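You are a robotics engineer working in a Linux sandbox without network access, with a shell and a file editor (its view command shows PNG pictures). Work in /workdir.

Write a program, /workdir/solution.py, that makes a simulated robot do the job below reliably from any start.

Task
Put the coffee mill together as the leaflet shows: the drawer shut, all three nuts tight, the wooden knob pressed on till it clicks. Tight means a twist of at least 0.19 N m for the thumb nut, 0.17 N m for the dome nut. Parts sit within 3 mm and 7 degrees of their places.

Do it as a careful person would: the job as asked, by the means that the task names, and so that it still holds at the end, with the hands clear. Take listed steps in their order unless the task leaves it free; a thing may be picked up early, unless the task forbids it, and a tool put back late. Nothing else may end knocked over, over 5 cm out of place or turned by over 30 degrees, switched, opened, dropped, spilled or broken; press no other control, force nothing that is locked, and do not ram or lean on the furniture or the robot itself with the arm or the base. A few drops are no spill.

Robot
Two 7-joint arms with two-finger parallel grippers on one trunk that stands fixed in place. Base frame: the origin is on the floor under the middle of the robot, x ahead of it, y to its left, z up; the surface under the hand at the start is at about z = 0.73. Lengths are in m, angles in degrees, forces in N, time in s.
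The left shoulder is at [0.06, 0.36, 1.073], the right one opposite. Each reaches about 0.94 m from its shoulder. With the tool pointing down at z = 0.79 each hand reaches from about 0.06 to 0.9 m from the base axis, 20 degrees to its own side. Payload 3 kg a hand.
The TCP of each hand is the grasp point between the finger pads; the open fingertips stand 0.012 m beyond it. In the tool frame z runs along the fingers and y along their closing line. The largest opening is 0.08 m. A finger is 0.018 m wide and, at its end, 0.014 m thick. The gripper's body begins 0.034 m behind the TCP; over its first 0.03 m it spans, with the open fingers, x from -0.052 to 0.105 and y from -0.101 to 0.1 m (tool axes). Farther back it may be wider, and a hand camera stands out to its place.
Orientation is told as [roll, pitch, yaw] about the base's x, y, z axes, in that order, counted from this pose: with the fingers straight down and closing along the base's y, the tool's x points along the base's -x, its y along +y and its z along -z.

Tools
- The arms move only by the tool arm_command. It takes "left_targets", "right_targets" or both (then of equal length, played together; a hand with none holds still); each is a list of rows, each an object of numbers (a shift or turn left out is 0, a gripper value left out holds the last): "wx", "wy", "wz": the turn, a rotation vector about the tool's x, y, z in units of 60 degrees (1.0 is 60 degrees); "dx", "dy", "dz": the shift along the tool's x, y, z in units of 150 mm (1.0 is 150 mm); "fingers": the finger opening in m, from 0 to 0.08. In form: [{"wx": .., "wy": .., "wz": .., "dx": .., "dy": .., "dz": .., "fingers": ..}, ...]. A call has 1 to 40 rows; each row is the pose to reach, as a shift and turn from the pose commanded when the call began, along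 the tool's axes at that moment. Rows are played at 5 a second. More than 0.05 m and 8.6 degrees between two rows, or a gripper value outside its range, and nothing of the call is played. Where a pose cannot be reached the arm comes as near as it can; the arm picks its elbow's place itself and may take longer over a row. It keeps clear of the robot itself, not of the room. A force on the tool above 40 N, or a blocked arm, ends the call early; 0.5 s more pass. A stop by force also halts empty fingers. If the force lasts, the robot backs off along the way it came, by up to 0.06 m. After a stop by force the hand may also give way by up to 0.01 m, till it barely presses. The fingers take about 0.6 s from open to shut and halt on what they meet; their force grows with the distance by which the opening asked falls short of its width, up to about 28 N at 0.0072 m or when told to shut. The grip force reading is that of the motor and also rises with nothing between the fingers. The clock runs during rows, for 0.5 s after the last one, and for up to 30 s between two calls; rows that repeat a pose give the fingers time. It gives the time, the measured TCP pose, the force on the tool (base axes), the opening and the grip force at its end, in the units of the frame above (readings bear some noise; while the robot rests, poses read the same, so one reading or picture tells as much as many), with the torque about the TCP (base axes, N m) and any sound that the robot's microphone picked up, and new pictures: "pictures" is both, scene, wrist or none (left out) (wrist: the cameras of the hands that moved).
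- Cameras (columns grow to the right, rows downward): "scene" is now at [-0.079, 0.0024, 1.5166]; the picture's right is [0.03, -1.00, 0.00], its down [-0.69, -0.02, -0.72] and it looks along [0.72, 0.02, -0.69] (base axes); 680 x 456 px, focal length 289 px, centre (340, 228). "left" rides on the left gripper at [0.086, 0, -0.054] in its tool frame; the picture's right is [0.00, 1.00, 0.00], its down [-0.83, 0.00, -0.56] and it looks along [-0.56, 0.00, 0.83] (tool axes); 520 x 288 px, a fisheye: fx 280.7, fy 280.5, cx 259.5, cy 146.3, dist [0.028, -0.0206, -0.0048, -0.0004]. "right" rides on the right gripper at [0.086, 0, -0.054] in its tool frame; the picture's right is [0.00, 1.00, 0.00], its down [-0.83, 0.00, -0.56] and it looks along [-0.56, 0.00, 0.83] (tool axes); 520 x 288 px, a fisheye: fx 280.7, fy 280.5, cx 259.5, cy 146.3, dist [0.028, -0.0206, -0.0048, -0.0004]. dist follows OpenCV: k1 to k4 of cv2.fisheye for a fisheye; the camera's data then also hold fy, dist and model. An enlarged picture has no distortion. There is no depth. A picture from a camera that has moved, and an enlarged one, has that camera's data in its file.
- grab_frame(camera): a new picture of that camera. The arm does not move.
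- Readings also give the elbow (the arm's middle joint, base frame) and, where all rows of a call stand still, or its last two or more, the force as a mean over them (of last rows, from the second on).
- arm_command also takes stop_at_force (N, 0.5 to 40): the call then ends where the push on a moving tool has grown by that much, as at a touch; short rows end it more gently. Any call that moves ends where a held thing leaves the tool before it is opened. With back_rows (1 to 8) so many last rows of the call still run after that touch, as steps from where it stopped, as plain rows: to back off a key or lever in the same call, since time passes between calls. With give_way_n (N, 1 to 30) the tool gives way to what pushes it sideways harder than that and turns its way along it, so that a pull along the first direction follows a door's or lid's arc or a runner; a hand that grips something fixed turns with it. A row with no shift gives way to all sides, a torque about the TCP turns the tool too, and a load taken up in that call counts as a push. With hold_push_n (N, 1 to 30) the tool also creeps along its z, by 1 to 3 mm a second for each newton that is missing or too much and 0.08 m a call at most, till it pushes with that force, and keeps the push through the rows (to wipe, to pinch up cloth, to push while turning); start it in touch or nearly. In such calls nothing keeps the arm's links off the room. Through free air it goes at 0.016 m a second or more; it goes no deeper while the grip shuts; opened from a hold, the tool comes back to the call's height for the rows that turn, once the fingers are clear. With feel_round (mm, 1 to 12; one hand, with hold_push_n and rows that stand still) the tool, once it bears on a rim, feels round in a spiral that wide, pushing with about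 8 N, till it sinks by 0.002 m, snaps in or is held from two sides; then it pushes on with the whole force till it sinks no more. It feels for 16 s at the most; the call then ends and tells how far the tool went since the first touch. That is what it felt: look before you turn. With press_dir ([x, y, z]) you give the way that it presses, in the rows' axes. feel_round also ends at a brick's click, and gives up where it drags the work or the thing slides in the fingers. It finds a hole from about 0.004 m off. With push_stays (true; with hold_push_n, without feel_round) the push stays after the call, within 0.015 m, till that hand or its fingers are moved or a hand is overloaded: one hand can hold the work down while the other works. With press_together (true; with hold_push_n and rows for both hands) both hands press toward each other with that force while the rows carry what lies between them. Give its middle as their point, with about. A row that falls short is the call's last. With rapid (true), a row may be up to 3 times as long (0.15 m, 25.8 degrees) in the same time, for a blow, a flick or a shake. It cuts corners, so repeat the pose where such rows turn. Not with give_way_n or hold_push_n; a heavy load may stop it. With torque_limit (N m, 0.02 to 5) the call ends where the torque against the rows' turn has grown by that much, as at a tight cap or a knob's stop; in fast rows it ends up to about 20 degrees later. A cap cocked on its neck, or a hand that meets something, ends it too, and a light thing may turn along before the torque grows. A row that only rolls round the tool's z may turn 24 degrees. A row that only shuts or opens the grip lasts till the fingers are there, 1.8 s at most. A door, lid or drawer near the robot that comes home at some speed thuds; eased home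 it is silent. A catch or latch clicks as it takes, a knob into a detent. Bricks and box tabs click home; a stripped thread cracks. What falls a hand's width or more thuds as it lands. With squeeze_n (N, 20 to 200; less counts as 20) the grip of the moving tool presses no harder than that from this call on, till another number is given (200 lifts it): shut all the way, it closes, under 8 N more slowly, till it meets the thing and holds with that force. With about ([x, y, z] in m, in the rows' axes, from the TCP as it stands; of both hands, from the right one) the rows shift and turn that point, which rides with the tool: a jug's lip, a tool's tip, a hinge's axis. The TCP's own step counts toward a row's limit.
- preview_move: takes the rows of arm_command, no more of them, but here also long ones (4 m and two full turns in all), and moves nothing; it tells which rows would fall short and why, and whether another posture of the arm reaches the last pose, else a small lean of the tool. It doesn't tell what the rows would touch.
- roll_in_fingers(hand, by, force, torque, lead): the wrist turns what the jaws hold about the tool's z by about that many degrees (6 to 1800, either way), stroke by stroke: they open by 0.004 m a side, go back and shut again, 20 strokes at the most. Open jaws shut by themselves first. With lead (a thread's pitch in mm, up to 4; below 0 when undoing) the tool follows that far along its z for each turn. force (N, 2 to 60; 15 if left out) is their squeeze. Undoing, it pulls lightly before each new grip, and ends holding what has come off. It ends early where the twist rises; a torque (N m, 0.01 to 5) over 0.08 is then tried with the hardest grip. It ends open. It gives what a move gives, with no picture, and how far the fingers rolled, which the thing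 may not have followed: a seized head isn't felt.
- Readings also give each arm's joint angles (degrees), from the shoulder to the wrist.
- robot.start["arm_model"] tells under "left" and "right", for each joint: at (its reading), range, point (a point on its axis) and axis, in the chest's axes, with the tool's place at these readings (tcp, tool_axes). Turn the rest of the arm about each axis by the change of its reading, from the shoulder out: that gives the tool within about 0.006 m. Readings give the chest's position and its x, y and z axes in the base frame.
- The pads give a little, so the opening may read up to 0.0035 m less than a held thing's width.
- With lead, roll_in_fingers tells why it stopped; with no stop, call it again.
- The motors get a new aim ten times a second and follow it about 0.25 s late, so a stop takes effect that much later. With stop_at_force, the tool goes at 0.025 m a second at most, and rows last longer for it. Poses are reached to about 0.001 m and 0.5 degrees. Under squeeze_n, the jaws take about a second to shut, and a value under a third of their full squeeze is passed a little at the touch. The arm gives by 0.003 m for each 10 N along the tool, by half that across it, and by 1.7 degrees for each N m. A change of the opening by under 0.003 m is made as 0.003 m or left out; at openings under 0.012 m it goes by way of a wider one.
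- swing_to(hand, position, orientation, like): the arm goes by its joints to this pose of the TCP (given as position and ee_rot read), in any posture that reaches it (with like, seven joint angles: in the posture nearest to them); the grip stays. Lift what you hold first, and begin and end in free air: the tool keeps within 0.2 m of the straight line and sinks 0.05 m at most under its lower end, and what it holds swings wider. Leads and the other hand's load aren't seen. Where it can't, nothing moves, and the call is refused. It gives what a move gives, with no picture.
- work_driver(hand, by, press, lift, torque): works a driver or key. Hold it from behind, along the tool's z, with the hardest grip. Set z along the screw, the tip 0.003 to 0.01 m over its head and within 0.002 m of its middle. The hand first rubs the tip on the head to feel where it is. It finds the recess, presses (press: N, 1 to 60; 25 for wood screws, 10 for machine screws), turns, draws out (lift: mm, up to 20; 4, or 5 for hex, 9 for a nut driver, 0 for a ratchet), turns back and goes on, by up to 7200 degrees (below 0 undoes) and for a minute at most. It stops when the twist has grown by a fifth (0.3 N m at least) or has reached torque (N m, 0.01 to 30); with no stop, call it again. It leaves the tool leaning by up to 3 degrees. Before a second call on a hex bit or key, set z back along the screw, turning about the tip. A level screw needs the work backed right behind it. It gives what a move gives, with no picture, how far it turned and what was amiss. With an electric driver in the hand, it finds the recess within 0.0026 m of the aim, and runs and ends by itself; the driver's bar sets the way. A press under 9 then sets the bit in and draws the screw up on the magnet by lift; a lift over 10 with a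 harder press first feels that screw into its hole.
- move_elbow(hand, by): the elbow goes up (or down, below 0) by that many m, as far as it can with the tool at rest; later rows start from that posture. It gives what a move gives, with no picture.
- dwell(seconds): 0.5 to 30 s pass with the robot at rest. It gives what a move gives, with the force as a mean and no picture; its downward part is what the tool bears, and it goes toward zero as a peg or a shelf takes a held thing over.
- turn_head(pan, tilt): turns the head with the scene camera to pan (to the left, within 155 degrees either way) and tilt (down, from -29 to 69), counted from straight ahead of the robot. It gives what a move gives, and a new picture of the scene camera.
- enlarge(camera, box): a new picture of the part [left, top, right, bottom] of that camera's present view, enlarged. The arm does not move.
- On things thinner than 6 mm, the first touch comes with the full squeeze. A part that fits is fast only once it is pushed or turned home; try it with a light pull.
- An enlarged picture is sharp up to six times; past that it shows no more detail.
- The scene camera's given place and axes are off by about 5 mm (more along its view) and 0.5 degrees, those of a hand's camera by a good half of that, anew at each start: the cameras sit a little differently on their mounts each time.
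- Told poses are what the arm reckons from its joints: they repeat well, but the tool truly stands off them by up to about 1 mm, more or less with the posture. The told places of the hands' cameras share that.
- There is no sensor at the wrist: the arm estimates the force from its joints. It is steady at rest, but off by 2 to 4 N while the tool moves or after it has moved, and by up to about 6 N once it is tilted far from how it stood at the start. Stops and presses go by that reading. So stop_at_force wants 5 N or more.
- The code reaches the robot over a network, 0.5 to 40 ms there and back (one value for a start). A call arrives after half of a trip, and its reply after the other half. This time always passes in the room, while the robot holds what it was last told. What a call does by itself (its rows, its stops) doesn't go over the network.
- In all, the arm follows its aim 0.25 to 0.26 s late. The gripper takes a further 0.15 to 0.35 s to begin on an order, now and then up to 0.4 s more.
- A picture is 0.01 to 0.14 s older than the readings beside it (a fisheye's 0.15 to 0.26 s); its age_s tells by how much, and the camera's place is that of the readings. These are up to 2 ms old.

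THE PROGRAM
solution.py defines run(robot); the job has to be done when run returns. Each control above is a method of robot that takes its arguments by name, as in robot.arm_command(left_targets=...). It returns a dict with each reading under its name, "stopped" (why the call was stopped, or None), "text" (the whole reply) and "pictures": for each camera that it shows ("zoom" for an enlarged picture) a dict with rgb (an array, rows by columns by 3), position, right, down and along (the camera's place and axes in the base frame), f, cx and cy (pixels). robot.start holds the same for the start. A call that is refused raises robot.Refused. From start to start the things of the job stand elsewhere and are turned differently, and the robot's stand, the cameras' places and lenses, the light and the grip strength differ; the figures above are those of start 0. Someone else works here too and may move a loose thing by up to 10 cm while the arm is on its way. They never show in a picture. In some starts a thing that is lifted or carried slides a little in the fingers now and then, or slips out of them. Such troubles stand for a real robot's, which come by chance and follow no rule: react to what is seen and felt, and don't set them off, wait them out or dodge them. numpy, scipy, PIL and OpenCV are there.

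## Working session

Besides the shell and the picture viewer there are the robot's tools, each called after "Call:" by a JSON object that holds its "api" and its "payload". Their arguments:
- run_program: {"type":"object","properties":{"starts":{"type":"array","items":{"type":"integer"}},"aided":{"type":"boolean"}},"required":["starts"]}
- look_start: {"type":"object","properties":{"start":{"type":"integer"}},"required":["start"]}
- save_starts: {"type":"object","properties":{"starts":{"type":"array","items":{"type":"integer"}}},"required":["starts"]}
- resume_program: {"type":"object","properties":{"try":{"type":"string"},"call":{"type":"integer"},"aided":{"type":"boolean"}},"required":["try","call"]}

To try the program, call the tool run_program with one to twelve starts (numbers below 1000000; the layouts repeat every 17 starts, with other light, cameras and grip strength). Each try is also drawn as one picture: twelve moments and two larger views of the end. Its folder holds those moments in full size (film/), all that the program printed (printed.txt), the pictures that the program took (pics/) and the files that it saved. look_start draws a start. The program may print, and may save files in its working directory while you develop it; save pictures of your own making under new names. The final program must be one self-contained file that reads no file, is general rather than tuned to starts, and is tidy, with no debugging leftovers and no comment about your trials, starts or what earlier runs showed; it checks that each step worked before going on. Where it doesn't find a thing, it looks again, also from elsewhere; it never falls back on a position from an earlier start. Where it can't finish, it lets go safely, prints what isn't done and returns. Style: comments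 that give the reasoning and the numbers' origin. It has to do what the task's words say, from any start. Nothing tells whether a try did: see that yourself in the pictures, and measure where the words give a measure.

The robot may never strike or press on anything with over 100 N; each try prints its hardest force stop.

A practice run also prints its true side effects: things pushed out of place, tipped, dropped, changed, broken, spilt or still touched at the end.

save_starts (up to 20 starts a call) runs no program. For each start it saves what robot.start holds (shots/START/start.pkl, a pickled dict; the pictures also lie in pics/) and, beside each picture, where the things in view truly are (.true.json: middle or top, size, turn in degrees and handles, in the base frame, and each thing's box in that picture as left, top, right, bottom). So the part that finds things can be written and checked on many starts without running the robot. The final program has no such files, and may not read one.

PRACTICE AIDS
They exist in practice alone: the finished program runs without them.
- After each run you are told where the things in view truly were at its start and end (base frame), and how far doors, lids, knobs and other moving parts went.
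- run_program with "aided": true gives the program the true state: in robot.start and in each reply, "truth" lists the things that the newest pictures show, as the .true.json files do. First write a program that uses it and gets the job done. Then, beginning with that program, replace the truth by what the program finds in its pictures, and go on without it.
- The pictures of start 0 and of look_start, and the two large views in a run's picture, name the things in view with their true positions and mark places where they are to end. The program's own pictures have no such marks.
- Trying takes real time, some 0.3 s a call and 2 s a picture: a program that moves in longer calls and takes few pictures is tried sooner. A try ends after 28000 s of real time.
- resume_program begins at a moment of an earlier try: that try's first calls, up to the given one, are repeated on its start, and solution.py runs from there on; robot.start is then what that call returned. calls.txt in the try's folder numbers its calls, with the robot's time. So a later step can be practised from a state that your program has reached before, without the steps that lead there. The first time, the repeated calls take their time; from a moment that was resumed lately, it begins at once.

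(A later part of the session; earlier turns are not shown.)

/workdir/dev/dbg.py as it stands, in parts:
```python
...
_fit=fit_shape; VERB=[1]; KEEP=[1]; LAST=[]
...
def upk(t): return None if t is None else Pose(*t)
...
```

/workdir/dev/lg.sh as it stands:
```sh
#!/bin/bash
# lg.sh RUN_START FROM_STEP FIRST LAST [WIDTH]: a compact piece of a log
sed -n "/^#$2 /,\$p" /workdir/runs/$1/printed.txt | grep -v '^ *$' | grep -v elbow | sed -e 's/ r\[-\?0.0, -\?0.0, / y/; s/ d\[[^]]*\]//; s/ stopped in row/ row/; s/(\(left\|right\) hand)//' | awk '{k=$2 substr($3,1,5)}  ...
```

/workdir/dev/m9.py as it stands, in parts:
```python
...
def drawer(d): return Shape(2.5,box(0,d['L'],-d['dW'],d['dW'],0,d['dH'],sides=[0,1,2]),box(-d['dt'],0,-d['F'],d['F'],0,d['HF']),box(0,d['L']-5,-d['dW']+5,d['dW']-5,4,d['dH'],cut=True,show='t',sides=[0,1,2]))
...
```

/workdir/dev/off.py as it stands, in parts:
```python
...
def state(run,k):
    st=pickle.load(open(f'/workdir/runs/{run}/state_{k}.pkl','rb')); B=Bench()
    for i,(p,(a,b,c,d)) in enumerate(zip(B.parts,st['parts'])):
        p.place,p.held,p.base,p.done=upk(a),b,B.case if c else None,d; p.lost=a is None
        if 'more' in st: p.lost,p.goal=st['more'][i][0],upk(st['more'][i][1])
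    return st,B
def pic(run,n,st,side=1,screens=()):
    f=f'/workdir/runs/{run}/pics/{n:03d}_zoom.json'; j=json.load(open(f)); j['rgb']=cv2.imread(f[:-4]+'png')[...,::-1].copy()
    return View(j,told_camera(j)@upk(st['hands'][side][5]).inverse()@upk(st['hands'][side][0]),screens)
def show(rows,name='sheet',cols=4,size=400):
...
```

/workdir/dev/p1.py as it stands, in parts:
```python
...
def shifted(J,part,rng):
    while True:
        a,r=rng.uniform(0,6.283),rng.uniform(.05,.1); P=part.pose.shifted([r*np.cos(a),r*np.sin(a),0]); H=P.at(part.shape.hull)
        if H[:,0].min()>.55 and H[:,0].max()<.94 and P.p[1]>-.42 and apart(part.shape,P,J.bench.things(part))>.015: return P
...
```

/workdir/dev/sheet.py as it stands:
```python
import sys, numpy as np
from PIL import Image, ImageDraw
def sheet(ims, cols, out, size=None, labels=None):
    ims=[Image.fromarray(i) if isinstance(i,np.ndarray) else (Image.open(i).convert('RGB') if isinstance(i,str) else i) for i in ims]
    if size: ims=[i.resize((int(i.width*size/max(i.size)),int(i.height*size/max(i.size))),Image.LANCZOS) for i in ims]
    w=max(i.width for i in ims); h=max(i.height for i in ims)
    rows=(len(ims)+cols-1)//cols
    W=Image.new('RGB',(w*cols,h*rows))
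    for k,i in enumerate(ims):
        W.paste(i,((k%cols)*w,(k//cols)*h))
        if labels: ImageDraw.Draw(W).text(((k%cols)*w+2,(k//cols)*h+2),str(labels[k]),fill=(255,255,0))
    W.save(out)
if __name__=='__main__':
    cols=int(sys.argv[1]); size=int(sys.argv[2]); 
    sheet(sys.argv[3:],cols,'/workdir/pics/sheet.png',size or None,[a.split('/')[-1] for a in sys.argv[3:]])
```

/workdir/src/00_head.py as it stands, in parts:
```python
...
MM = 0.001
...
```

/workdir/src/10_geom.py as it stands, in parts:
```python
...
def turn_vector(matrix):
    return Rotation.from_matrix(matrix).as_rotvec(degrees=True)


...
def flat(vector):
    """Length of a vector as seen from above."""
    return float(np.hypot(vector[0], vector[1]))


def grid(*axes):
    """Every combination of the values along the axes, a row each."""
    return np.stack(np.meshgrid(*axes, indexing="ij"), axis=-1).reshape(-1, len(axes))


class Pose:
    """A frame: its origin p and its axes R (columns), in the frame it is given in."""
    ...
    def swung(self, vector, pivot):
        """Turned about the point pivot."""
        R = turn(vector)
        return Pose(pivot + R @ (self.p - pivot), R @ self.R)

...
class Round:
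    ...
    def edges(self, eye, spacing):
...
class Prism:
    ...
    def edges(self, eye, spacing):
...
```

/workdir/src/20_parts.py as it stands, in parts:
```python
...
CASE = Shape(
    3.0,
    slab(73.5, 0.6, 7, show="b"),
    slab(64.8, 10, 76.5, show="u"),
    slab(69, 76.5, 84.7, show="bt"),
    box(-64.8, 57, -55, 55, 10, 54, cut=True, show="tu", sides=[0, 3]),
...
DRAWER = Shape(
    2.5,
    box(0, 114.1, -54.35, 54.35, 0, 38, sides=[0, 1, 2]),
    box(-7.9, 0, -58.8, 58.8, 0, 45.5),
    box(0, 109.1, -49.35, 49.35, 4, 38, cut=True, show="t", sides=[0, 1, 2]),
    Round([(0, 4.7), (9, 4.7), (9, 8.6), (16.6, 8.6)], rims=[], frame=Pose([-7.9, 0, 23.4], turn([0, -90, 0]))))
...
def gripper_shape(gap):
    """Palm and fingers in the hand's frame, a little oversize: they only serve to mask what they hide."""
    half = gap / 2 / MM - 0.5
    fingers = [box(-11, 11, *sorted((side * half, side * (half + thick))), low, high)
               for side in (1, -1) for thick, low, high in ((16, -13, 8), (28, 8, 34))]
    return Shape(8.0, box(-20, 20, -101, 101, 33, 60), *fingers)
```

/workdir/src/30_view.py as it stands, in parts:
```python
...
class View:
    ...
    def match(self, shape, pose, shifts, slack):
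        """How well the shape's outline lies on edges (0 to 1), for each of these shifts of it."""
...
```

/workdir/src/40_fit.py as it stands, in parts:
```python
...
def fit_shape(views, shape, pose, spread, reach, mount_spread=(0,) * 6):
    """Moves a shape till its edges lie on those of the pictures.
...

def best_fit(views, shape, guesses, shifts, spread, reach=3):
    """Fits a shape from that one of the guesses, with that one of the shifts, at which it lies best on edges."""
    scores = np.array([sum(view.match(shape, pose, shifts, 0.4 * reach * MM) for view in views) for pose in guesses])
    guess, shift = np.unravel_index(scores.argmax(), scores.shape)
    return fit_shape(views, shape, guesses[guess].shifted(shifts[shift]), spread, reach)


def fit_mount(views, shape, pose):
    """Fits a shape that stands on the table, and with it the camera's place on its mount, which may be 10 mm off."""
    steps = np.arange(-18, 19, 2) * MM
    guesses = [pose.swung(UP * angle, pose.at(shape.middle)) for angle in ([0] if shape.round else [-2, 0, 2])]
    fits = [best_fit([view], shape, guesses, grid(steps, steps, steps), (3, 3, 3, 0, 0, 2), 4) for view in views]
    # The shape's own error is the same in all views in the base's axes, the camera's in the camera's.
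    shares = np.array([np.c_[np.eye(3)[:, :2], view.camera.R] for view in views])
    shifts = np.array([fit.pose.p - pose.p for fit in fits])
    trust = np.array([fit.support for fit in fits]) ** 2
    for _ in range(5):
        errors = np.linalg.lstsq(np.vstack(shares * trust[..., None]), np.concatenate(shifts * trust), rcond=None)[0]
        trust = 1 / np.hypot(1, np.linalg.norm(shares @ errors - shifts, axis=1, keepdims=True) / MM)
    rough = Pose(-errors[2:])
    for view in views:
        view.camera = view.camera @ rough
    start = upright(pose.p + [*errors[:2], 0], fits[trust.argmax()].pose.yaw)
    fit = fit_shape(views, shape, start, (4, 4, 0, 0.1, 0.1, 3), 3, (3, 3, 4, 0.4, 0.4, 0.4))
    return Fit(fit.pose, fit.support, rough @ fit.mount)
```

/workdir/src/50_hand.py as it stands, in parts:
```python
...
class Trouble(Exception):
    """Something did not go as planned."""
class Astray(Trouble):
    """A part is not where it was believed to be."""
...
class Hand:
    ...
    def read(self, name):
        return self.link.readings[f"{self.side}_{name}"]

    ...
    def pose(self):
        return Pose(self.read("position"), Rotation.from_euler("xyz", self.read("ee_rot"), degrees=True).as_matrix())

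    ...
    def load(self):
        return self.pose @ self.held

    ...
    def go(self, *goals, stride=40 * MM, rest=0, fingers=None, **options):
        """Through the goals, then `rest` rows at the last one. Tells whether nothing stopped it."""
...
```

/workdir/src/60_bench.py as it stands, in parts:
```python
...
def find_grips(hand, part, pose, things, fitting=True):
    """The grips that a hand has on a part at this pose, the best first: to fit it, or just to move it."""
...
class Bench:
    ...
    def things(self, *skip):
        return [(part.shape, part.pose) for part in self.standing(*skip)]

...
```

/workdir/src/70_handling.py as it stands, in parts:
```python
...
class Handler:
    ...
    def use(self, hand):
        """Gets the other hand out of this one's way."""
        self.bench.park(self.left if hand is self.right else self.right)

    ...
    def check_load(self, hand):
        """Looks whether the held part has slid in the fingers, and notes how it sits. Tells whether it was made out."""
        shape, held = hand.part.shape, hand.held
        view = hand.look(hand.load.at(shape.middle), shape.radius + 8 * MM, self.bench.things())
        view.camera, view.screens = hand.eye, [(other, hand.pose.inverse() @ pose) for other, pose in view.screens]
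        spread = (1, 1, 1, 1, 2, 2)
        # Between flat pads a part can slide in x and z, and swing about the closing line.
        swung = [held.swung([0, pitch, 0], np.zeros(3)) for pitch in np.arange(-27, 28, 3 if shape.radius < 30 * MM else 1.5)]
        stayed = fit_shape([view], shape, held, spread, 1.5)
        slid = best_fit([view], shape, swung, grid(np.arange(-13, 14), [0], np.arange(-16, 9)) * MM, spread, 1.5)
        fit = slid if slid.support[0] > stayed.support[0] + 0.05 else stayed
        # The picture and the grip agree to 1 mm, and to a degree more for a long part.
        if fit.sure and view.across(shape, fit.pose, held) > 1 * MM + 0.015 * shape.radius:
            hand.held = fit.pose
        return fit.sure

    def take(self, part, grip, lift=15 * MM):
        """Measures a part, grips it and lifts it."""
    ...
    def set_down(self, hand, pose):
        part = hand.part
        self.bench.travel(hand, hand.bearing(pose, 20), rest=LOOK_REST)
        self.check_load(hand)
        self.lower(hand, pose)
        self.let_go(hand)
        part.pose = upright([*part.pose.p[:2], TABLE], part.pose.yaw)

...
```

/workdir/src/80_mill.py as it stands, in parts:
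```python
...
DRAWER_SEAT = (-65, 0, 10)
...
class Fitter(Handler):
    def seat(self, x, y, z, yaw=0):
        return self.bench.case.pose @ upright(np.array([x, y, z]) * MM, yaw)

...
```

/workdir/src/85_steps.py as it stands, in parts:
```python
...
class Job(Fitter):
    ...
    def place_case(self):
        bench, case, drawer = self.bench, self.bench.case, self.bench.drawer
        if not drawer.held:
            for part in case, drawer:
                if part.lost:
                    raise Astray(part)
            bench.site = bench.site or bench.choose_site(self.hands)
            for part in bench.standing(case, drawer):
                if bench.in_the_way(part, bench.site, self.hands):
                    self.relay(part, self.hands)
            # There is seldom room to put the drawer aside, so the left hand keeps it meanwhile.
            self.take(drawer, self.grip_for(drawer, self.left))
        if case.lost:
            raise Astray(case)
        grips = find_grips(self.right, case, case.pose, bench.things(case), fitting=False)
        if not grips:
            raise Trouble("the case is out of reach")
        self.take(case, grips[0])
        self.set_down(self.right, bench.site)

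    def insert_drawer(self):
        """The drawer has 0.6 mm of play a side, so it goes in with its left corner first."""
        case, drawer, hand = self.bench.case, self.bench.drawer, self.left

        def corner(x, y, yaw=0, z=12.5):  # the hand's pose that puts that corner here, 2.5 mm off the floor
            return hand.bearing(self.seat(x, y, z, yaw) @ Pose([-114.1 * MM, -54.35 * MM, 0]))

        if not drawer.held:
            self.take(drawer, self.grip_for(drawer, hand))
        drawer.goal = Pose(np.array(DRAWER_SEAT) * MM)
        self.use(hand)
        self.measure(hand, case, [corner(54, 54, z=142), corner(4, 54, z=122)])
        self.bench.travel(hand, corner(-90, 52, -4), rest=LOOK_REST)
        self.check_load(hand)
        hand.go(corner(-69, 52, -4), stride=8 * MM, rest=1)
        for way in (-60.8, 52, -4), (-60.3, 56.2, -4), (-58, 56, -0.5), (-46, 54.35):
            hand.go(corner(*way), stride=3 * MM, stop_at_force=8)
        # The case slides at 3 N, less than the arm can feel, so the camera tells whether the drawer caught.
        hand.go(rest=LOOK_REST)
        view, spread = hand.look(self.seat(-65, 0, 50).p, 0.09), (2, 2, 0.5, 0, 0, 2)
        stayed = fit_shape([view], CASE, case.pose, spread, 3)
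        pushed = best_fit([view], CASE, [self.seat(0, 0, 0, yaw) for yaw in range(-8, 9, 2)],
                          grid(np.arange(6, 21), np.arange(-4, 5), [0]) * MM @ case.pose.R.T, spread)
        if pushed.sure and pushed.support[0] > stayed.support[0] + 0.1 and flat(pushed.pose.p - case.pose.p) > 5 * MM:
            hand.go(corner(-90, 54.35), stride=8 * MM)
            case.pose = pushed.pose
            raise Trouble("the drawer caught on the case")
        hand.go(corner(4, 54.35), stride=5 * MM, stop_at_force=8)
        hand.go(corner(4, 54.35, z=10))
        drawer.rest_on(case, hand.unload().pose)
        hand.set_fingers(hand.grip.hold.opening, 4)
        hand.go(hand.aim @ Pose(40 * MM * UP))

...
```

```bash
cd /workdir; python3 dev/sheet.py 2 520 runs/045_start5/v027_case.jpg runs/045_start5/v028_case.jpg runs/045_start5/v025_case.jpg runs/045_start5/v024_case.jpg 2>&1 | tail -1; ls runs/045_start5/v02*; for r in runs/04[45]_start*; do echo $r $(sed -n '/^#2 /,/^== state 2/p' $r/printed.txt | grep -A2 "load.*drawer" | grep "case" | head -2 | sed 's/.*case (//; s/ r\[[^,]*,[^,]*,/ y/; s/d\[[^]]*\]//' | tr '\n' '|'); done
```

```text
runs/045_start5/v020_case.jpg
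runs/045_start5/v021_case.jpg
runs/045_start5/v022_case.jpg
runs/045_start5/v023_held.jpg
runs/045_start5/v024_case.jpg
runs/045_start5/v025_case.jpg
runs/045_start5/v026_held.jpg
runs/045_start5/v027_case.jpg
runs/045_start5/v028_case.jpg
runs/045_start5/v029_recover.jpg
runs/044_start0
runs/044_start1 648.66,80.30,728.92 y -0.81]) sup[0.97]|653.12,73.56,728.98 y -8.25]) sup[0.81]|
runs/044_start10
runs/044_start11
runs/044_start13
runs/044_start2 650.59,100.50,728.90 y -1.51]) sup[0.96]|655.18,93.61,729.09 y -8.79]) sup[0.68]|
runs/044_start4 648.92,31.55,728.90 y -1.72]) sup[0.95]|656.85,28.30,729.52 y 6.61]) sup[0.22]|
runs/044_start5
runs/044_start6
runs/044_start7 649.11,31.07,728.70 y -1.98]) sup[0.97]|653.61,24.39,728.93 y -8.91]) sup[0.67]|
runs/044_start8
runs/044_start9 650.36,29.97,728.60 y -0.43]) sup[0.76]|654.70,23.90,728.64 y -7.46]) sup[0.69]|
runs/045_start0 649.76,90.65,729.17 y -1.21]) sup[0.9]|655.31,85.99,729.23 y -9.36]) sup[0.58]|
runs/045_start10 651.15,30.61,728.75 y -0.37]) sup[0.94]|656.20,29.01,729.90 y 6.81]) sup[0.48]|
runs/045_start11 649.50,29.80,728.62 y -1.18]) sup[0.51]|655.96,32.68,728.24 y -6.62]) sup[0.54]|
runs/045_start13 650.25,30.31,728.60 y 0.49]) sup[0.71]|653.83,27.49,728.29 y -0.51]) sup[0.95]|
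runs/045_start15 648.73,42.89,728.89 y -1.69]) sup[1.0]|655.74,39.97,729.77 y 6.29]) sup[0.5]|
runs/045_start5 650.83,50.05,728.51 y -0.07]) sup[0.76]|656.84,51.42,728.26 y -7.59]) sup[0.9]|
runs/045_start6 628.78,81.80,728.86 y -1.02]) sup[1.0]|633.33,75.18,729.02 y -8.04]) sup[0.73]|
runs/045_start8 650.64,70.23,729.58 y 0.3]) sup[0.11]|668.76,66.32,729.63 y -2.57]) sup[0.63]|
```

View /workdir/pics/sheet.png

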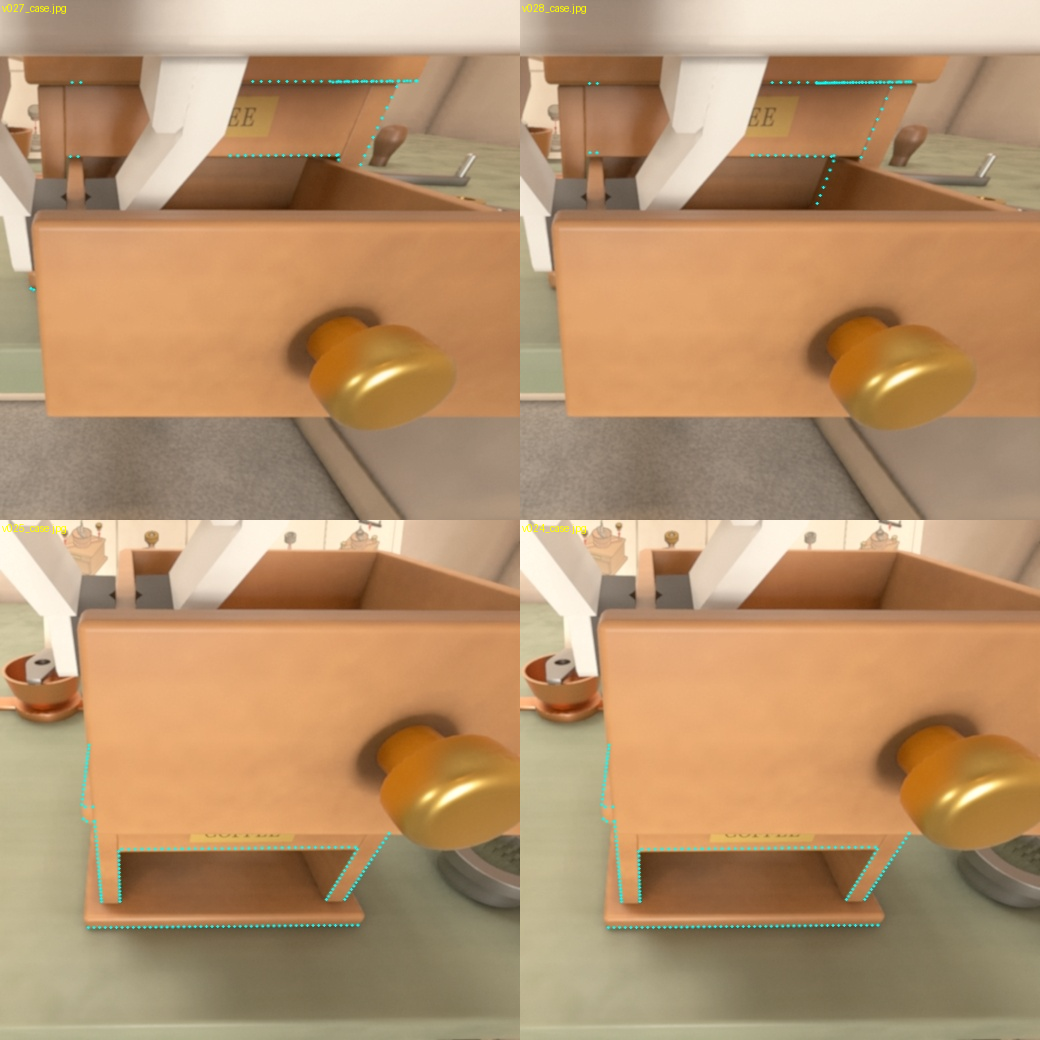

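```bash
cd /workdir; dev/lg.sh 045_start8 1 1 50 175
```

```text
#1 setting up the case
  take drawer left t110 (613.76,235.84,766.00 r[0.0, -15.0, 16.92])
  fit[17] drawer (602.57,178.66,730.04 y16.98]) sup[0.78, 0.72, 0.8]
  taken gap 0.0046 31.9
  take case right t140 (750.50,-76.29,819.00 y-29.28])
  fit[20] case (773.05,-37.79,729.71 y-29.26]) sup[0.86, 0.84, 0.86]
  fit[22] case (772.74,-37.60,729.64 y-29.33]) sup[0.87]
  taken gap 0.0485 32.5
  load[23] case seen d [-0.23, 0.41, 0.1] [-0.25, 0.16, -0.03] [0.9, 0.9] across 0.99   gap 0.0485
  lowered case: -0.31 above, F [-0.5, 1.3, -2.0]
   T mill case [0.65, 0.071, 0.78] yaw 0.0 tilt 0 [0.73, 0.831]
== state 1 call 84 t 171.4 cpu 50
#2 shutting the drawer in the case
  fit[24] case (650.33,70.09,729.84 y0.0]) sup[0.73, 0.74]
  load[26] drawer seen d [-2.65, 0.57, -2.17] [-0.03, 9.17, -0.85] [0.4, 0.62] across 26.86 SLID  gap 0.0046
  fit[27] case (650.64,70.23,729.58 y0.3]) sup[0.11]
  fit[28] case (668.76,66.32,729.63 y-2.57]) sup[0.63]
Trying again: the drawer caught on the case.
  RECOVER t199 call 101
  fit[30] case (666.96,68.06,729.58 y-1.63]) sup[0.41, 0.57]
  fit[31] case (667.03,67.99,729.57 y-1.69]) sup[0.41, 0.56]
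Trying again: the case was not where it should be.
  RECOVER t214 call 113
   T mill case [0.665, 0.07, 0.78] yaw 0.0 tilt 0 [0.73, 0.831]
  survey t231 []
  fit[35] case (665.17,69.69,729.93 y0.23]) sup[0.62, 0.64]
  load[37] drawer seen d [0.36, 0.11, -0.31] [0.06, -0.53, 0.1] [0.65, 0.7] across 1.11   gap 0.0046
  fit[38] case (665.52,69.04,729.70 y0.81]) sup[0.08]
  fit[39] case (682.72,70.47,729.93 y8.32]) sup[0.51]
Trying again: the drawer caught on the case.
  RECOVER t258 call 145
  fit[41] case (684.89,76.63,729.92 y6.93]) sup[0.35, 0.38]
  fit[42] case (682.03,69.67,729.92 y4.55]) sup[0.23, 0.33]
Trying again: the case was not where it should be.
  RECOVER t271 call 156
   T mill case [0.68, 0.07, 0.78] yaw 1.0 tilt 0 [0.73, 0.831]
  survey t288 []
  fit[46] case (680.39,69.63,729.85 y0.5]) sup[0.62, 0.55]
  load[48] drawer seen d [-4.05, 0.13, 1.48] [0.86, 1.86, 0.45] [0.41, 0.75] across 5.71 SLID  gap 0.0044
  fit[49] case (680.87,70.45,729.33 y0.53]) sup[0.45]
  fit[50] case (687.15,66.73,729.19 y2.29]) sup[0.32]
  fit[51] case (680.49,69.72,729.60 y0.2]) sup[0.78, 0.85, 0.69]
  fit[53] drawer (571.40,68.39,739.17 y0.5]) sup[0.86, 0.87, 0.93]
  fit[54] case (683.72,69.88,729.48 y0.23]) sup[0.74, 0.77, 0.74]
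  fit[56] drawer (618.69,69.35,740.14 y0.14]) sup[0.88, 0.83, 0.87]
   T mill drawer [0.661, 0.07, 0.763] yaw 0.0 tilt 0 [0.74, 0.786]
   T mill case [0.682, 0.07, 0.78] yaw 0.0 tilt 0 [0.73, 0.831]
== state 2 call 218 t 348.1 cpu 66
#20 topple dome nut
  take dome nut right t348 (853.30,-344.40,745.68 r[0.0, -15.0, -13.87])
```

```bash
cd /workdir; python3 dev/sheet.py 2 520 runs/045_start8/v026_held.jpg runs/045_start8/v037_held.jpg runs/045_start8/v048_held.jpg runs/045_start8/v027_case.jpg; cat src/30_view.py
```

```text
# ------------------------------------------------------------------ pictures

def told_camera(picture):
    u, _, v = np.linalg.svd(np.column_stack([picture[key] for key in ("right", "down", "along")]))
    return Pose(picture["position"], u @ v)


class View:
    """An enlarged (so undistorted) picture with its camera's pose.

    screens: (shape, pose) of things that may stand in front of what is sought.
    """

    def __init__(self, picture, camera, screens=()):
        self.rgb, self.camera = picture["rgb"], camera
        self.f, self.centre = picture["f"], np.array([picture["cx"], picture["cy"]])
        self.screens = list(screens)
        # Logarithms make edges as strong in shade as in light. Steel mirrors the table
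        # and differs from it more in hue than in brightness, so hue counts double.
        r, g, b = cv2.split(np.log(self.rgb.astype(np.float32) + 12))
        self.tones = cv2.merge([(r + g + b) / 3, 2 * (r - g), 1.2 * (b - g)])
        self.maps = {}
        # Grain differs from camera to camera; this much blur brings its slopes down to 0.012.
        slopes = np.diff(cv2.GaussianBlur(self.tones, (0, 0), 1)[::4, ::2], axis=1)
        self.least_blur = float(np.clip(np.median(np.linalg.norm(slopes, axis=2)) / 0.012, 1, 3))

    def project(self, points):
        seen = self.camera.local(points)
        return self.centre + self.f * seen[..., :2] / seen[..., 2:] - 0.5

    def ground(self, pixels, z):
        """Where the rays through these pixels meet the level z."""
        rays = (np.asarray(pixels, float) + 0.5 - self.centre) / self.f
        rays = np.concatenate([rays, np.ones_like(rays[..., :1])], axis=-1) @ self.camera.R.T
        return self.camera.p + rays * ((z - self.camera.p[2]) / rays[..., 2:])

    def scale(self, point):
        """Pixels to the metre at a point."""
        return self.f / self.camera.local(point)[2]

    def across(self, shape, pose, other):
        """How far two poses of a shape differ across the line of sight; along it, one view is 3 mm off at times."""
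        points = pose.at(shape.hull)
        pixels = self.project(points) - self.project(other.at(shape.hull))
        return float(np.max(np.linalg.norm(pixels, axis=1) * self.camera.local(points)[:, 2]) / self.f)

    def holds(self, pixels, border=3):
        return np.all((pixels > border) & (pixels < np.array(self.rgb.shape[1::-1]) - 1 - border), axis=-1)

    def sample(self, pixels, blur):
        """The blurred tones at a table of pixels."""
        left, top = np.maximum(pixels.min(axis=(0, 1)) - 3 * blur, 0).astype(int)
        right, bottom = (pixels.max(axis=(0, 1)) + 3 * blur + 2).astype(int)
        smooth = cv2.GaussianBlur(self.tones[top:bottom, left:right], (0, 0), blur)
        return cv2.remap(smooth, (pixels - (left, top)).astype(np.float32), None, cv2.INTER_LINEAR,
                         borderMode=cv2.BORDER_REPLICATE)

    def outline(self, shape, pose, thin=1.0):
        """The shape's edges that show here: points in its frame, their pixels and normals."""
        eye = pose.local(self.camera.p)
        points, tangents = shape.edges(eye, thin)
        shown = self.holds(self.project(pose.at(points)))
        shown[shown] = ~shape.hides(points[shown], eye)
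        for other, place in self.screens:
            if other is not shape:
                shown[shown] = ~other.hides(place.local(pose.at(points[shown])), place.local(self.camera.p))
        points, tangents = points[shown], tangents[shown]
        pixels = self.project(pose.at(points))
        way = unit(self.project(pose.at(points + 0.1 * MM * tangents)) - pixels)
        return points, pixels, np.c_[-way[:, 1], way[:, 0]]

    def find_edges(self, pixels, normals, reach, blur):
        """The likeliest edge along each normal: its offset in pixels and its strength."""
        blur = max(blur, self.least_blur)
        steps = np.arange(-np.ceil(reach) - 2, np.ceil(reach) + 3)
        lines = pixels[:, None] + steps[:, None] * normals[:, None]
        aside = 1.5 * blur * np.c_[normals[:, 1], -normals[:, 0]][:, None]
        profile = sum(np.split(self.sample(np.vstack([lines - aside, lines, lines + aside]), blur), 3)) / 3
        slope = np.linalg.norm(profile[:, 2:] - profile[:, :-2], axis=2) * blur
        left, mid, right = slope[:, :-2], slope[:, 1:-1], slope[:, 2:]
        steps = steps[2:-2]
        merit = np.sqrt(mid) * (mid >= left) * (mid > right) * np.exp(-(steps / reach) ** 2)
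        rows, best = np.arange(len(pixels)), merit.argmax(axis=1)
        left, mid, right = left[rows, best], mid[rows, best], right[rows, best]
        between = 0.5 * (right - left) / np.maximum(2 * mid - left - right, 1e-6)
        return steps[best] + np.clip(between, -0.5, 0.5), mid * (merit[rows, best] > 0)

    def edge_maps(self, slack):
        """For 8 directions of its normal: how surely (0 to 255) an edge runs within `slack` pixels."""
        slack = int(max(1, round(slack)))
        if slack not in self.maps:
            blur = self.least_blur + slack / 4
            smooth = cv2.GaussianBlur(self.tones, (0, 0), blur)
            dx, dy = (cv2.Sobel(smooth, cv2.CV_32F, k, 1 - k, scale=blur / 4) for k in (1, 0))
            slopes = [np.linalg.norm(dx * float(np.cos(a)) + dy * float(np.sin(a)), axis=2)
                      for a in np.arange(8) * np.pi / 8]
            disc = cv2.getStructuringElement(cv2.MORPH_ELLIPSE, (2 * slack + 1,) * 2)
            # An edge is steep across and level along; 0.08 is that of steel on the table.
            maps = [np.clip((slopes[k] - 1.5 * slopes[k - 4]) / 0.08, 0, 1) for k in range(8)]
            self.maps = {slack: np.stack([cv2.dilate(np.uint8(255 * np.sqrt(m)), disc) for m in maps])}
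        return self.maps[slack]

    def match(self, shape, pose, shifts, slack):
        """How well the shape's outline lies on edges (0 to 1), for each of these shifts of it."""
        points, _, normals = self.outline(shape, pose, thin=max(1.0, shape.radius / MM / shape.spacing / 12))
        if len(points) < 12:
            return np.zeros(len(shifts))
        maps = self.edge_maps(slack * self.scale(pose.at(shape.middle)))
        ways = np.round(np.arctan2(normals[:, 1], normals[:, 0]) * 8 / np.pi).astype(int) % 8
        pixels = np.round(self.project(pose.at(points) + shifts[:, None])).astype(int)
        seen = self.holds(pixels, 0)
        pixels[~seen] = 0
        return (maps[ways, pixels[..., 1], pixels[..., 0]] * seen).mean(axis=1) / 255

    def settle(self, shape, pose, within):
        """The pose, shifted level by up to so many mm, at which the shape lies best on edges."""
        steps = np.arange(-within, within + 0.1) * MM
        shifts = grid(steps, steps, [0])
        return pose.shifted(shifts[self.match(shape, pose, shifts, 0.7 * MM).argmax()])
```

View /workdir/pics/sheet.png

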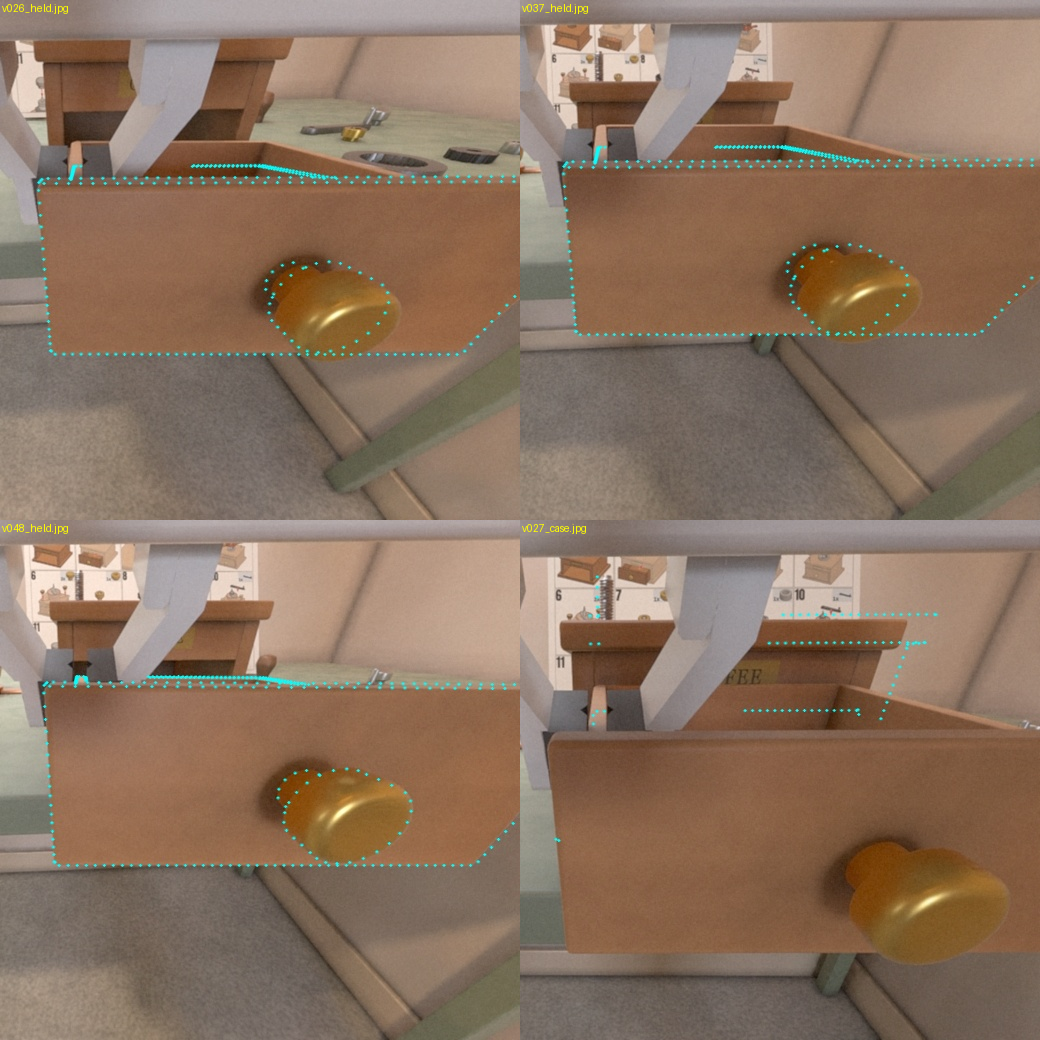

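```bash
cd /workdir; sed -n 84,104p runs/045_start8/calls.txt | cut -c1-150; ls runs/045_start8/pics | grep png | sed -n 36,52p | tr '\n' ' '; sed -n 1,140p src/10_geom.py | grep -n "def \|class " | tr '\n' ' '
```

```text
84 171.4 s arm_command
85 172.8 s arm_command
86 176.1 s arm_command
87 176.9 s arm_command
88 181.4 s arm_command
89 181.5 s enlarge
90 183.8 s arm_command
91 183.9 s enlarge
92 188.8 s arm_command
93 188.8 s enlarge
94 190.8 s arm_command
95 192.0 s arm_command
96 192.9 s arm_command
97 194.1 s arm_command
98 195.7 s arm_command
99 197.1 s arm_command
100 197.1 s enlarge
101 199.2 s arm_command
102 199.2 s enlarge
103 200.4 s arm_command
104 202.3 s arm_command
090_zoom.png 092_zoom.png 099_zoom.png 109_zoom.png 111_zoom.png 113_zoom.png 121_zoom.png 123_zoom.png 132_zoom.png 136_zoom.png 137_zoom.png 145_zoom.png 146_zoom.png 147_zoom.png 148_zoom.png 150_zoom.png 151_zoom.png 5:def turn(vector): 10:def yawed(angle): 14:def turn_vector(matrix): 18:def wrap(angle, period=360.0): 22:def unit(vector): 26:def heading(vector): 30:def flat(vector): 35:def grid(*axes): 40:class Pose: 43:    def __init__(self, p=(0, 0, 0), R=None): 47:    def __matmul__(self, other): 50:    def at(self, points): 53:    def local(self, points): 56:    def inverse(self): 59:    def shifted(self, shift): 62:    def raised(self, height): 65:    def nudged(self, change): 69:    def swung(self, vector, pivot): 75:    def yaw(self): 79:    def tilt(self): 83:def upright(p, yaw=0.0): 94:def block_distance(aside, above): 99:class Round: 105:    def __init__(self, rows, at=(0, 0), rims=None, cut=False, frame=None, outline=True): 111:    def inside(self, points): 117:    def distance(self, points): 123:    def edges(self, eye, spacing): 
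```

```bash
cd /workdir; cat > dev/d1.py <<'E'
exec(open('/workdir/dev/off.py').read())
VERB[0]=0; KEEP[0]=0
import os
def held_pics(run):
    st,B=state(run,1); h=st['hands'][0]; out=[]
    for f in sorted(glob.glob(f'/workdir/runs/{run}/pics/*_zoom.json')):
        j=json.load(open(f)); p=np.array(j['position'])
        if p[2]<0.86 and p[0]<0.45: out.append((int(os.path.basename(f)[:3]),np.round(p,3).tolist()))
    return out
for run in sys.argv[1:]: print(run,held_pics(run))
E
OMP_NUM_THREADS=1 python3 dev/d1.py 045_start8 045_start5 045_start11 044_start9
```

```text
045_start8 [(113, [0.377, 0.132, 0.81]), (121, [0.412, 0.121, 0.801]), (162, [0.383, 0.13, 0.801]), (170, [0.427, 0.12, 0.802]), (209, [0.399, 0.129, 0.802]), (216, [0.445, 0.12, 0.798])]
045_start5 [(119, [0.377, 0.113, 0.81]), (126, [0.421, 0.102, 0.81]), (177, [0.378, 0.113, 0.81]), (185, [0.422, 0.103, 0.81]), (223, [0.378, 0.113, 0.809]), (230, [0.422, 0.102, 0.809]), (268, [0.378, 0.113, 0.809]), (275, [0.423, 0.102, 0.809]), (290, [0.379, 0.113, 0.808]), (298, [0.423, 0.102, 0.808])]
045_start11 [(116, [0.378, 0.092, 0.81]), (124, [0.421, 0.081, 0.81])]
044_start9 [(123, [0.378, 0.093, 0.81]), (131, [0.421, 0.082, 0.81])]
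```

```bash
cd /workdir; cat > dev/d2.py <<'E'
exec(open('/workdir/dev/off.py').read())
VERB[0]=0; KEEP[0]=0
import time
run='045_start8'
st,B=state(run,1); h=st['hands'][0]; eye=upk(h[0]); held=upk(h[3]); shape=DRAWER
rows=[]
for n in (113,162,209):
    v=pic(run,n,st,0); v.camera=eye; v.screens=[(gripper_shape(0.0046),Pose())]
    spread=(1,1,1,1,2,2); t=time.time()
    shifts=grid(np.arange(-13,14),[0],np.arange(-16,9))*MM
    R=[]
    for pitch in np.arange(-27,28,1.5):
        g=held.swung([0,pitch,0],np.zeros(3)); sc=v.match(shape,g,shifts,0.6*MM); R.append((sc.max(),pitch,g.shifted(shifts[sc.argmax()]),shifts[sc.argmax()]))
    R.sort(key=lambda r:-r[0]); print(n,time.time()-t)
    F=[]
    for sc,pitch,g,s in R[:8]:
        f=_fit([v],shape,g,spread,1.5); F.append(f); print('  ',round(sc,2),pitch,s*1000,round(f.support[0],2),np.round((f.pose.p-held.p)*1000,1),np.round(turn_vector(f.pose.R@held.R.T),1))
    f=max(F,key=lambda f:f.support[0]); rows.append((v,[(shape,f.pose)],str(n)))
    if n==113: rows.append((v,[(shape,held)],'held'))
show(rows,cols=2,size=520)
E
OMP_NUM_THREADS=1 python3 dev/d2.py
```

```text
113 0.49773335456848145
   1.0 9.0 [ 0.  0. -8.] 0.62 [-2.6  0.6 -2.2] [-0.   9.2 -0.8]
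   0.99 4.5 [-1.  0. -4.] 0.72 [-2.2  0.4 -1. ] [ 0.5  4.  -0.2]
   0.98 3.0 [-1.  0. -3.] 0.73 [-2.2  0.4 -0.9] [ 0.3  3.6 -0.2]
   0.94 10.5 [  1.   0. -10.] 0.62 [-2.4  0.6 -2.8] [-0.5 12.1 -0.9]
   0.92 7.5 [ 0.  0. -7.] 0.63 [-2.3  0.5 -1.9] [ 0.2  6.8 -0.6]
   0.92 12.0 [  4.   0. -13.] 0.59 [-1.2  0.2 -4.9] [ 0.3 11.3 -0.2]
   0.91 6.0 [ 0.  0. -4.] 0.67 [-3.   0.3  0.6] [ 0.4  4.6 -0.1]
   0.89 1.5 [-1.  0. -3.] 0.72 [-1.9  0.3 -1.5] [ 0.2  3.1 -0.2]
162 0.3096277713775635
   0.99 4.5 [-1.  0. -4.] 0.69 [-2.4  0.4 -1.1] [ 0.4  4.2 -0.2]
   0.99 9.0 [ 0.  0. -8.] 0.51 [-4.2  0.5 -1.4] [0.5 8.6 0.2]
   0.97 3.0 [ 0.  0. -4.] 0.71 [-2.   0.3 -1.3] [ 0.1  3.7 -0.2]
   0.96 10.5 [  1.   0. -10.] 0.53 [-4.   0.3 -2.6] [ 0.  10.2  1.5]
   0.9 12.0 [  4.   0. -13.] 0.56 [-1.4  0.5 -4.8] [-0.  11.7 -0.5]
   0.9 13.5 [  2.   0. -13.] 0.53 [-3.8  0.7 -3.5] [ 0.3 13.4 -0.2]
   0.88 6.0 [-1.  0. -4.] 0.74 [-2.6  0.4 -0.8] [ 0.1  4.1 -0.2]
   0.86 1.5 [-1.  0. -4.] 0.69 [-1.1  0.6 -3.5] [ 0.2  2.5 -0.4]
209 0.30307745933532715
   0.99 9.0 [-1.  0. -7.] 0.41 [-5.3  0.3 -0.7] [ 0.3  8.7 -0.7]
   0.98 12.0 [-2.  0. -8.] 0.76 [-6.9  0.7 -0.5] [ 0.7 11.1 -0.3]
   0.98 10.5 [-2.  0. -8.] 0.75 [-6.7  0.6 -0.7] [ 0.8 11.  -0.3]
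   0.96 13.5 [ -2.   0. -10.] 0.8 [-7.   0.7 -0.8] [ 1.  12.5  0. ]
   0.95 15.0 [ -2.   0. -11.] 0.81 [-7.   0.7 -0.7] [ 1.  12.5  0.1]
   0.94 16.5 [ -3.   0. -12.] 0.8 [-7.2  0.7 -0.6] [ 0.9 12.5  0.1]
   0.93 6.0 [-3.  0. -4.] 0.52 [-6.5  0.  -0.2] [-0.2  6.6 -0.8]
   0.92 18.0 [ -3.   0. -13.] 0.58 [-8.3  0.7 -0.6] [ 1.  16.7  0.9]
```

View /workdir/pics/sheet.png

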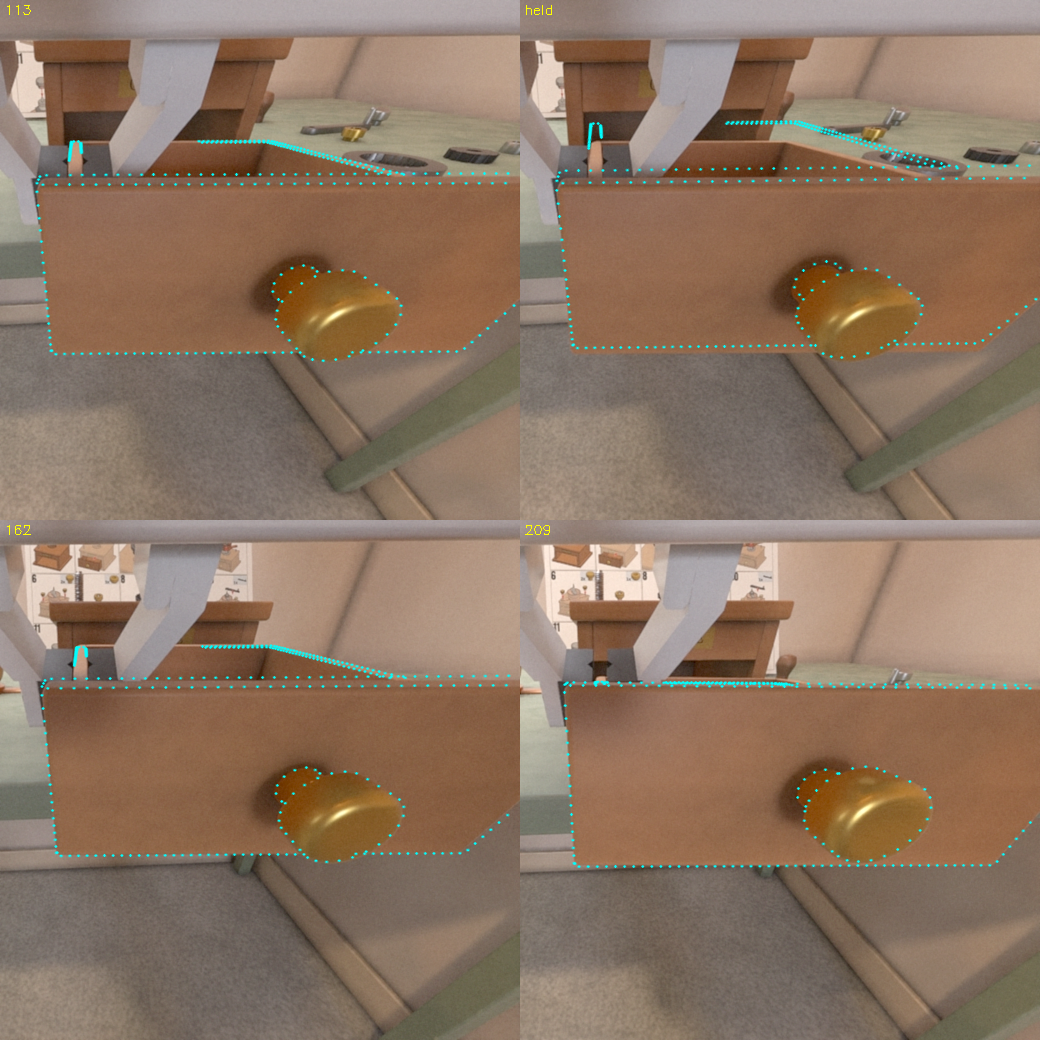

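```bash
cd /workdir; python3 - <<'E'
p='src/40_fit.py'; s=open(p).read()
old=s[s.index("def best_fit("):s.index("def fit_mount(")]
new='''def best_fit(views, shape, guesses, shifts, spread, reach=3, tries=1):
    """Fits a shape from those of the guesses, each with that one of the shifts, at which it lies best on edges."""
    scores = np.array([sum(view.match(shape, pose, shifts, 0.4 * reach * MM) for view in views) for pose in guesses])
    starts = [guesses[k].shifted(shifts[scores[k].argmax()]) for k in np.argsort(-scores.max(axis=1))[:tries]]
    return max((fit_shape(views, shape, start, spread, reach) for start in starts), key=lambda fit: sum(fit.support))


'''
s=s.replace(old,new); open(p,'w').write(s)
p='src/70_handling.py'; s=open(p).read()
s=s.replace("np.arange(-16, 9)) * MM, spread, 1.5)","np.arange(-16, 9)) * MM, spread, 1.5, 6)")
open(p,'w').write(s)
p='src/85_steps.py'; s=open(p).read()
old=s[s.index("        if case.lost:\n            raise Astray(case)\n        grips"):s.index("    def insert_drawer")]
new='''        self.carry_case()

    def carry_case(self):
        bench, case = self.bench, self.bench.case
        if case.lost:
            raise Astray(case)
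        if flat(case.pose.p - bench.site.p) > 12 * MM or abs(case.pose.yaw) > 5:
            grips = find_grips(self.right, case, case.pose, bench.things(case), fitting=False)
            if not grips:
                raise Trouble("the case is out of reach")
            self.take(case, grips[0])
            self.set_down(self.right, bench.site)

'''
s=s.replace(old,new)
s=s.replace('''        drawer.goal = Pose(np.array(DRAWER_SEAT) * MM)
        self.use(hand)
''','''        drawer.goal = Pose(np.array(DRAWER_SEAT) * MM)
        self.carry_case()  # it may have been moved since
        self.use(hand)
''')
s=s.replace("(-58, 56, -0.5), (-46, 54.35):","(-58, 56, -0.5), (-40, 54.35):")
old=s[s.index("        pushed = best_fit([view], CASE"):s.index("        hand.go(corner(4, 54.35), stride")]
new='''        pushed = best_fit([view], CASE, [self.seat(0, 0, 0, yaw) for yaw in range(-10, 11, 2)],
                          grid(np.arange(13, 28), np.arange(-4, 5), [0]) * MM @ case.pose.R.T, spread)
        if pushed.support[0] > stayed.support[0] + 0.2 and flat(pushed.pose.p - case.pose.p) > 10 * MM:
            hand.go(corner(-90, 54.35), stride=8 * MM)
            raise Astray(case)
'''
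s=s.replace(old,new); open(p,'w').write(s)
E
dev/lg.sh 045_start0 22 1 45 200
```

```text
#22 topple dome nut
  take dome nut right t507 (778.53,-360.10,745.00 y-0.01])
  fit[72] dome (779.09,-360.02,730.05 y-0.0]) sup[0.77, 0.82]
  fit[74] dome (780.97,-360.28,728.45 y-0.0]) sup[0.94]
  taken gap 0.0241 28.1
TOPPLED dome nut lean 35
   T dome nut [0.768, -0.36, 0.743] yaw -9.0 tilt 90 [0.729, 0.756]
== state t2 call 351 t 542.0 cpu 70
Trying again: the dome nut was not where it should be.
  RECOVER t542 call 351
   T dome nut [0.768, -0.36, 0.743] yaw -9.0 tilt 90 [0.729, 0.756]
  survey t557 ['dome nut 12 tilt 90']
  take dome nut right t557 (764.83,-359.38,746.20 r[0.0, 20.0, 169.21])
  fit[79] dome (780.06,-361.87,743.05 r[-170.84, 90.0, 0.0]) sup[0.82, 0.8, 0.88]
  fit[81] dome (779.04,-361.80,741.67 r[-170.82, 90.0, 0.0]) sup[0.91]
  taken gap 0.0241 28.4
  STOP r t596 (765.10,-359.40,766.20 r[0.8, 20.2, 171.1]) F[0.1, -0.6, 0.0] T[0.05, 0.13, 0.19] gap 0.0241 28.6 row 1 : the arm was blocked (forearm on something outside); the commanded pose is now th
  MISS r t596 (765.10,-359.40,766.20 r[0.8, 20.2, 171.1]) err [205.55, 0.61, 1.02] [-123.06, 10.39, 122.74] F[0.1, -0.6, 0.0] T[0.05, 0.13, 0.19] gap 0.0241 28.6 row 1 : the arm was blocked (forearm o
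   joints [-32.5, 56.7, 34.6, 96.0, -70.7, 28.0, -124.9] clock: 596.3 left_position: [0.4799, 0.3293, 0.9999] left_ee_rot: [0.0, -0.2, -0.1] left_contact_force: [-0.4, 1.6, -1.1] left_ft_torque: [-0.1
Trying again: a hand did not get where it was sent.
  RECOVER t596 call 385
  STOP r t600 (765.50,-357.80,787.80 r[0.8, 20.1, 171.1]) F[-0.8, -0.7, 1.5] T[0.14, 0.02, 0.19] gap 0.0241 27.6 row 3 : the arm was blocked; the commanded pose is now the measured one
  load[83] dome nut seen d [1.98, 0.16, -0.83] [0.01, 0.88, -0.17] [0.95, 0.97] across 0.79   gap 0.0241
  STOP r t608 (764.70,-359.30,747.50 r[0.3, 20.1, 171.0]) F[-0.8, -1.4, 3.3] T[0.33, 0.09, 0.27] gap 0.0241 28.5 row 8 : the force on the tool changed by as much as was asked; the commanded pose now l
  lowered dome nut: 0.13 above, F [-0.8, -1.4, 3.3]
  take dome nut right t612 (779.70,-361.68,745.00 y-0.13])
  fit[84] dome (771.17,-356.39,729.30 y-71.01]) sup[0.52, 0.43]
  fit[85] dome (780.25,-363.86,732.84 y-71.01]) sup[0.3, 0.2]
Trying again: the dome nut was not where it should be.
  RECOVER t618 call 402
   T dome nut [0.769, -0.354, 0.743] yaw -9.0 tilt 90 [0.725, 0.76]
  survey t632 ['dome nut 11 tilt 90']
  take dome nut right t632 (764.87,-353.12,746.20 r[0.0, 20.0, 168.42])
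  fit[89] dome (780.37,-355.68,743.07 r[-171.13, 90.0, 0.0]) sup[0.88, 0.82, 0.84]
  fit[91] dome (779.47,-355.66,741.58 r[-170.95, 90.0, 0.0]) sup[0.91]
  taken gap 0.0243 28.1
  STOP r t672 (764.70,-351.60,779.40 r[0.1, 20.0, 171.1]) F[-0.3, -0.5, 0.8] T[0.07, 0.12, 0.11] gap 0.0243 28.3 row 1 : the arm was blocked (forearm on something outside); the commanded pose is now t
  MISS r t672 (764.70,-351.60,779.40 r[0.1, 20.0, 171.1]) err [204.84, 8.38, 14.47] [-122.89, 9.76, 122.96] F[-0.3, -0.5, 0.8] T[0.07, 0.12, 0.11] gap 0.0243 28.3 row 1 : the arm was blocked (forearm 
   joints [-33.4, 55.6, 36.4, 97.0, -69.7, 28.8, -125.5] clock: 671.7 left_position: [0.4797, 0.3285, 1.0] left_ee_rot: [0.0, -0.2, -0.1] left_contact_force: [0.6, 1.1, -2.2] left_ft_torque: [-0.12, 0
Trying again: a hand did not get where it was sent.
  RECOVER t672 call 437
  STOP r t675 (765.80,-352.40,802.10 r[0.4, 20.1, 171.1]) F[-0.4, -1.9, 1.2] T[0.25, 0.18, 0.03] gap 0.0243 28.0 row 3 : the arm was blocked; the commanded pose is now the measured one
  load[93] dome nut seen d [1.54, 0.09, -0.81] [-0.03, 0.74, 0.35] [0.96, 0.96] across 0.53   gap 0.0243
  lowered dome nut: 0.23 above, F [-1.5, -1.7, 5.4]
  take dome nut right t686 (780.07,-356.06,745.00 y0.31])
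```

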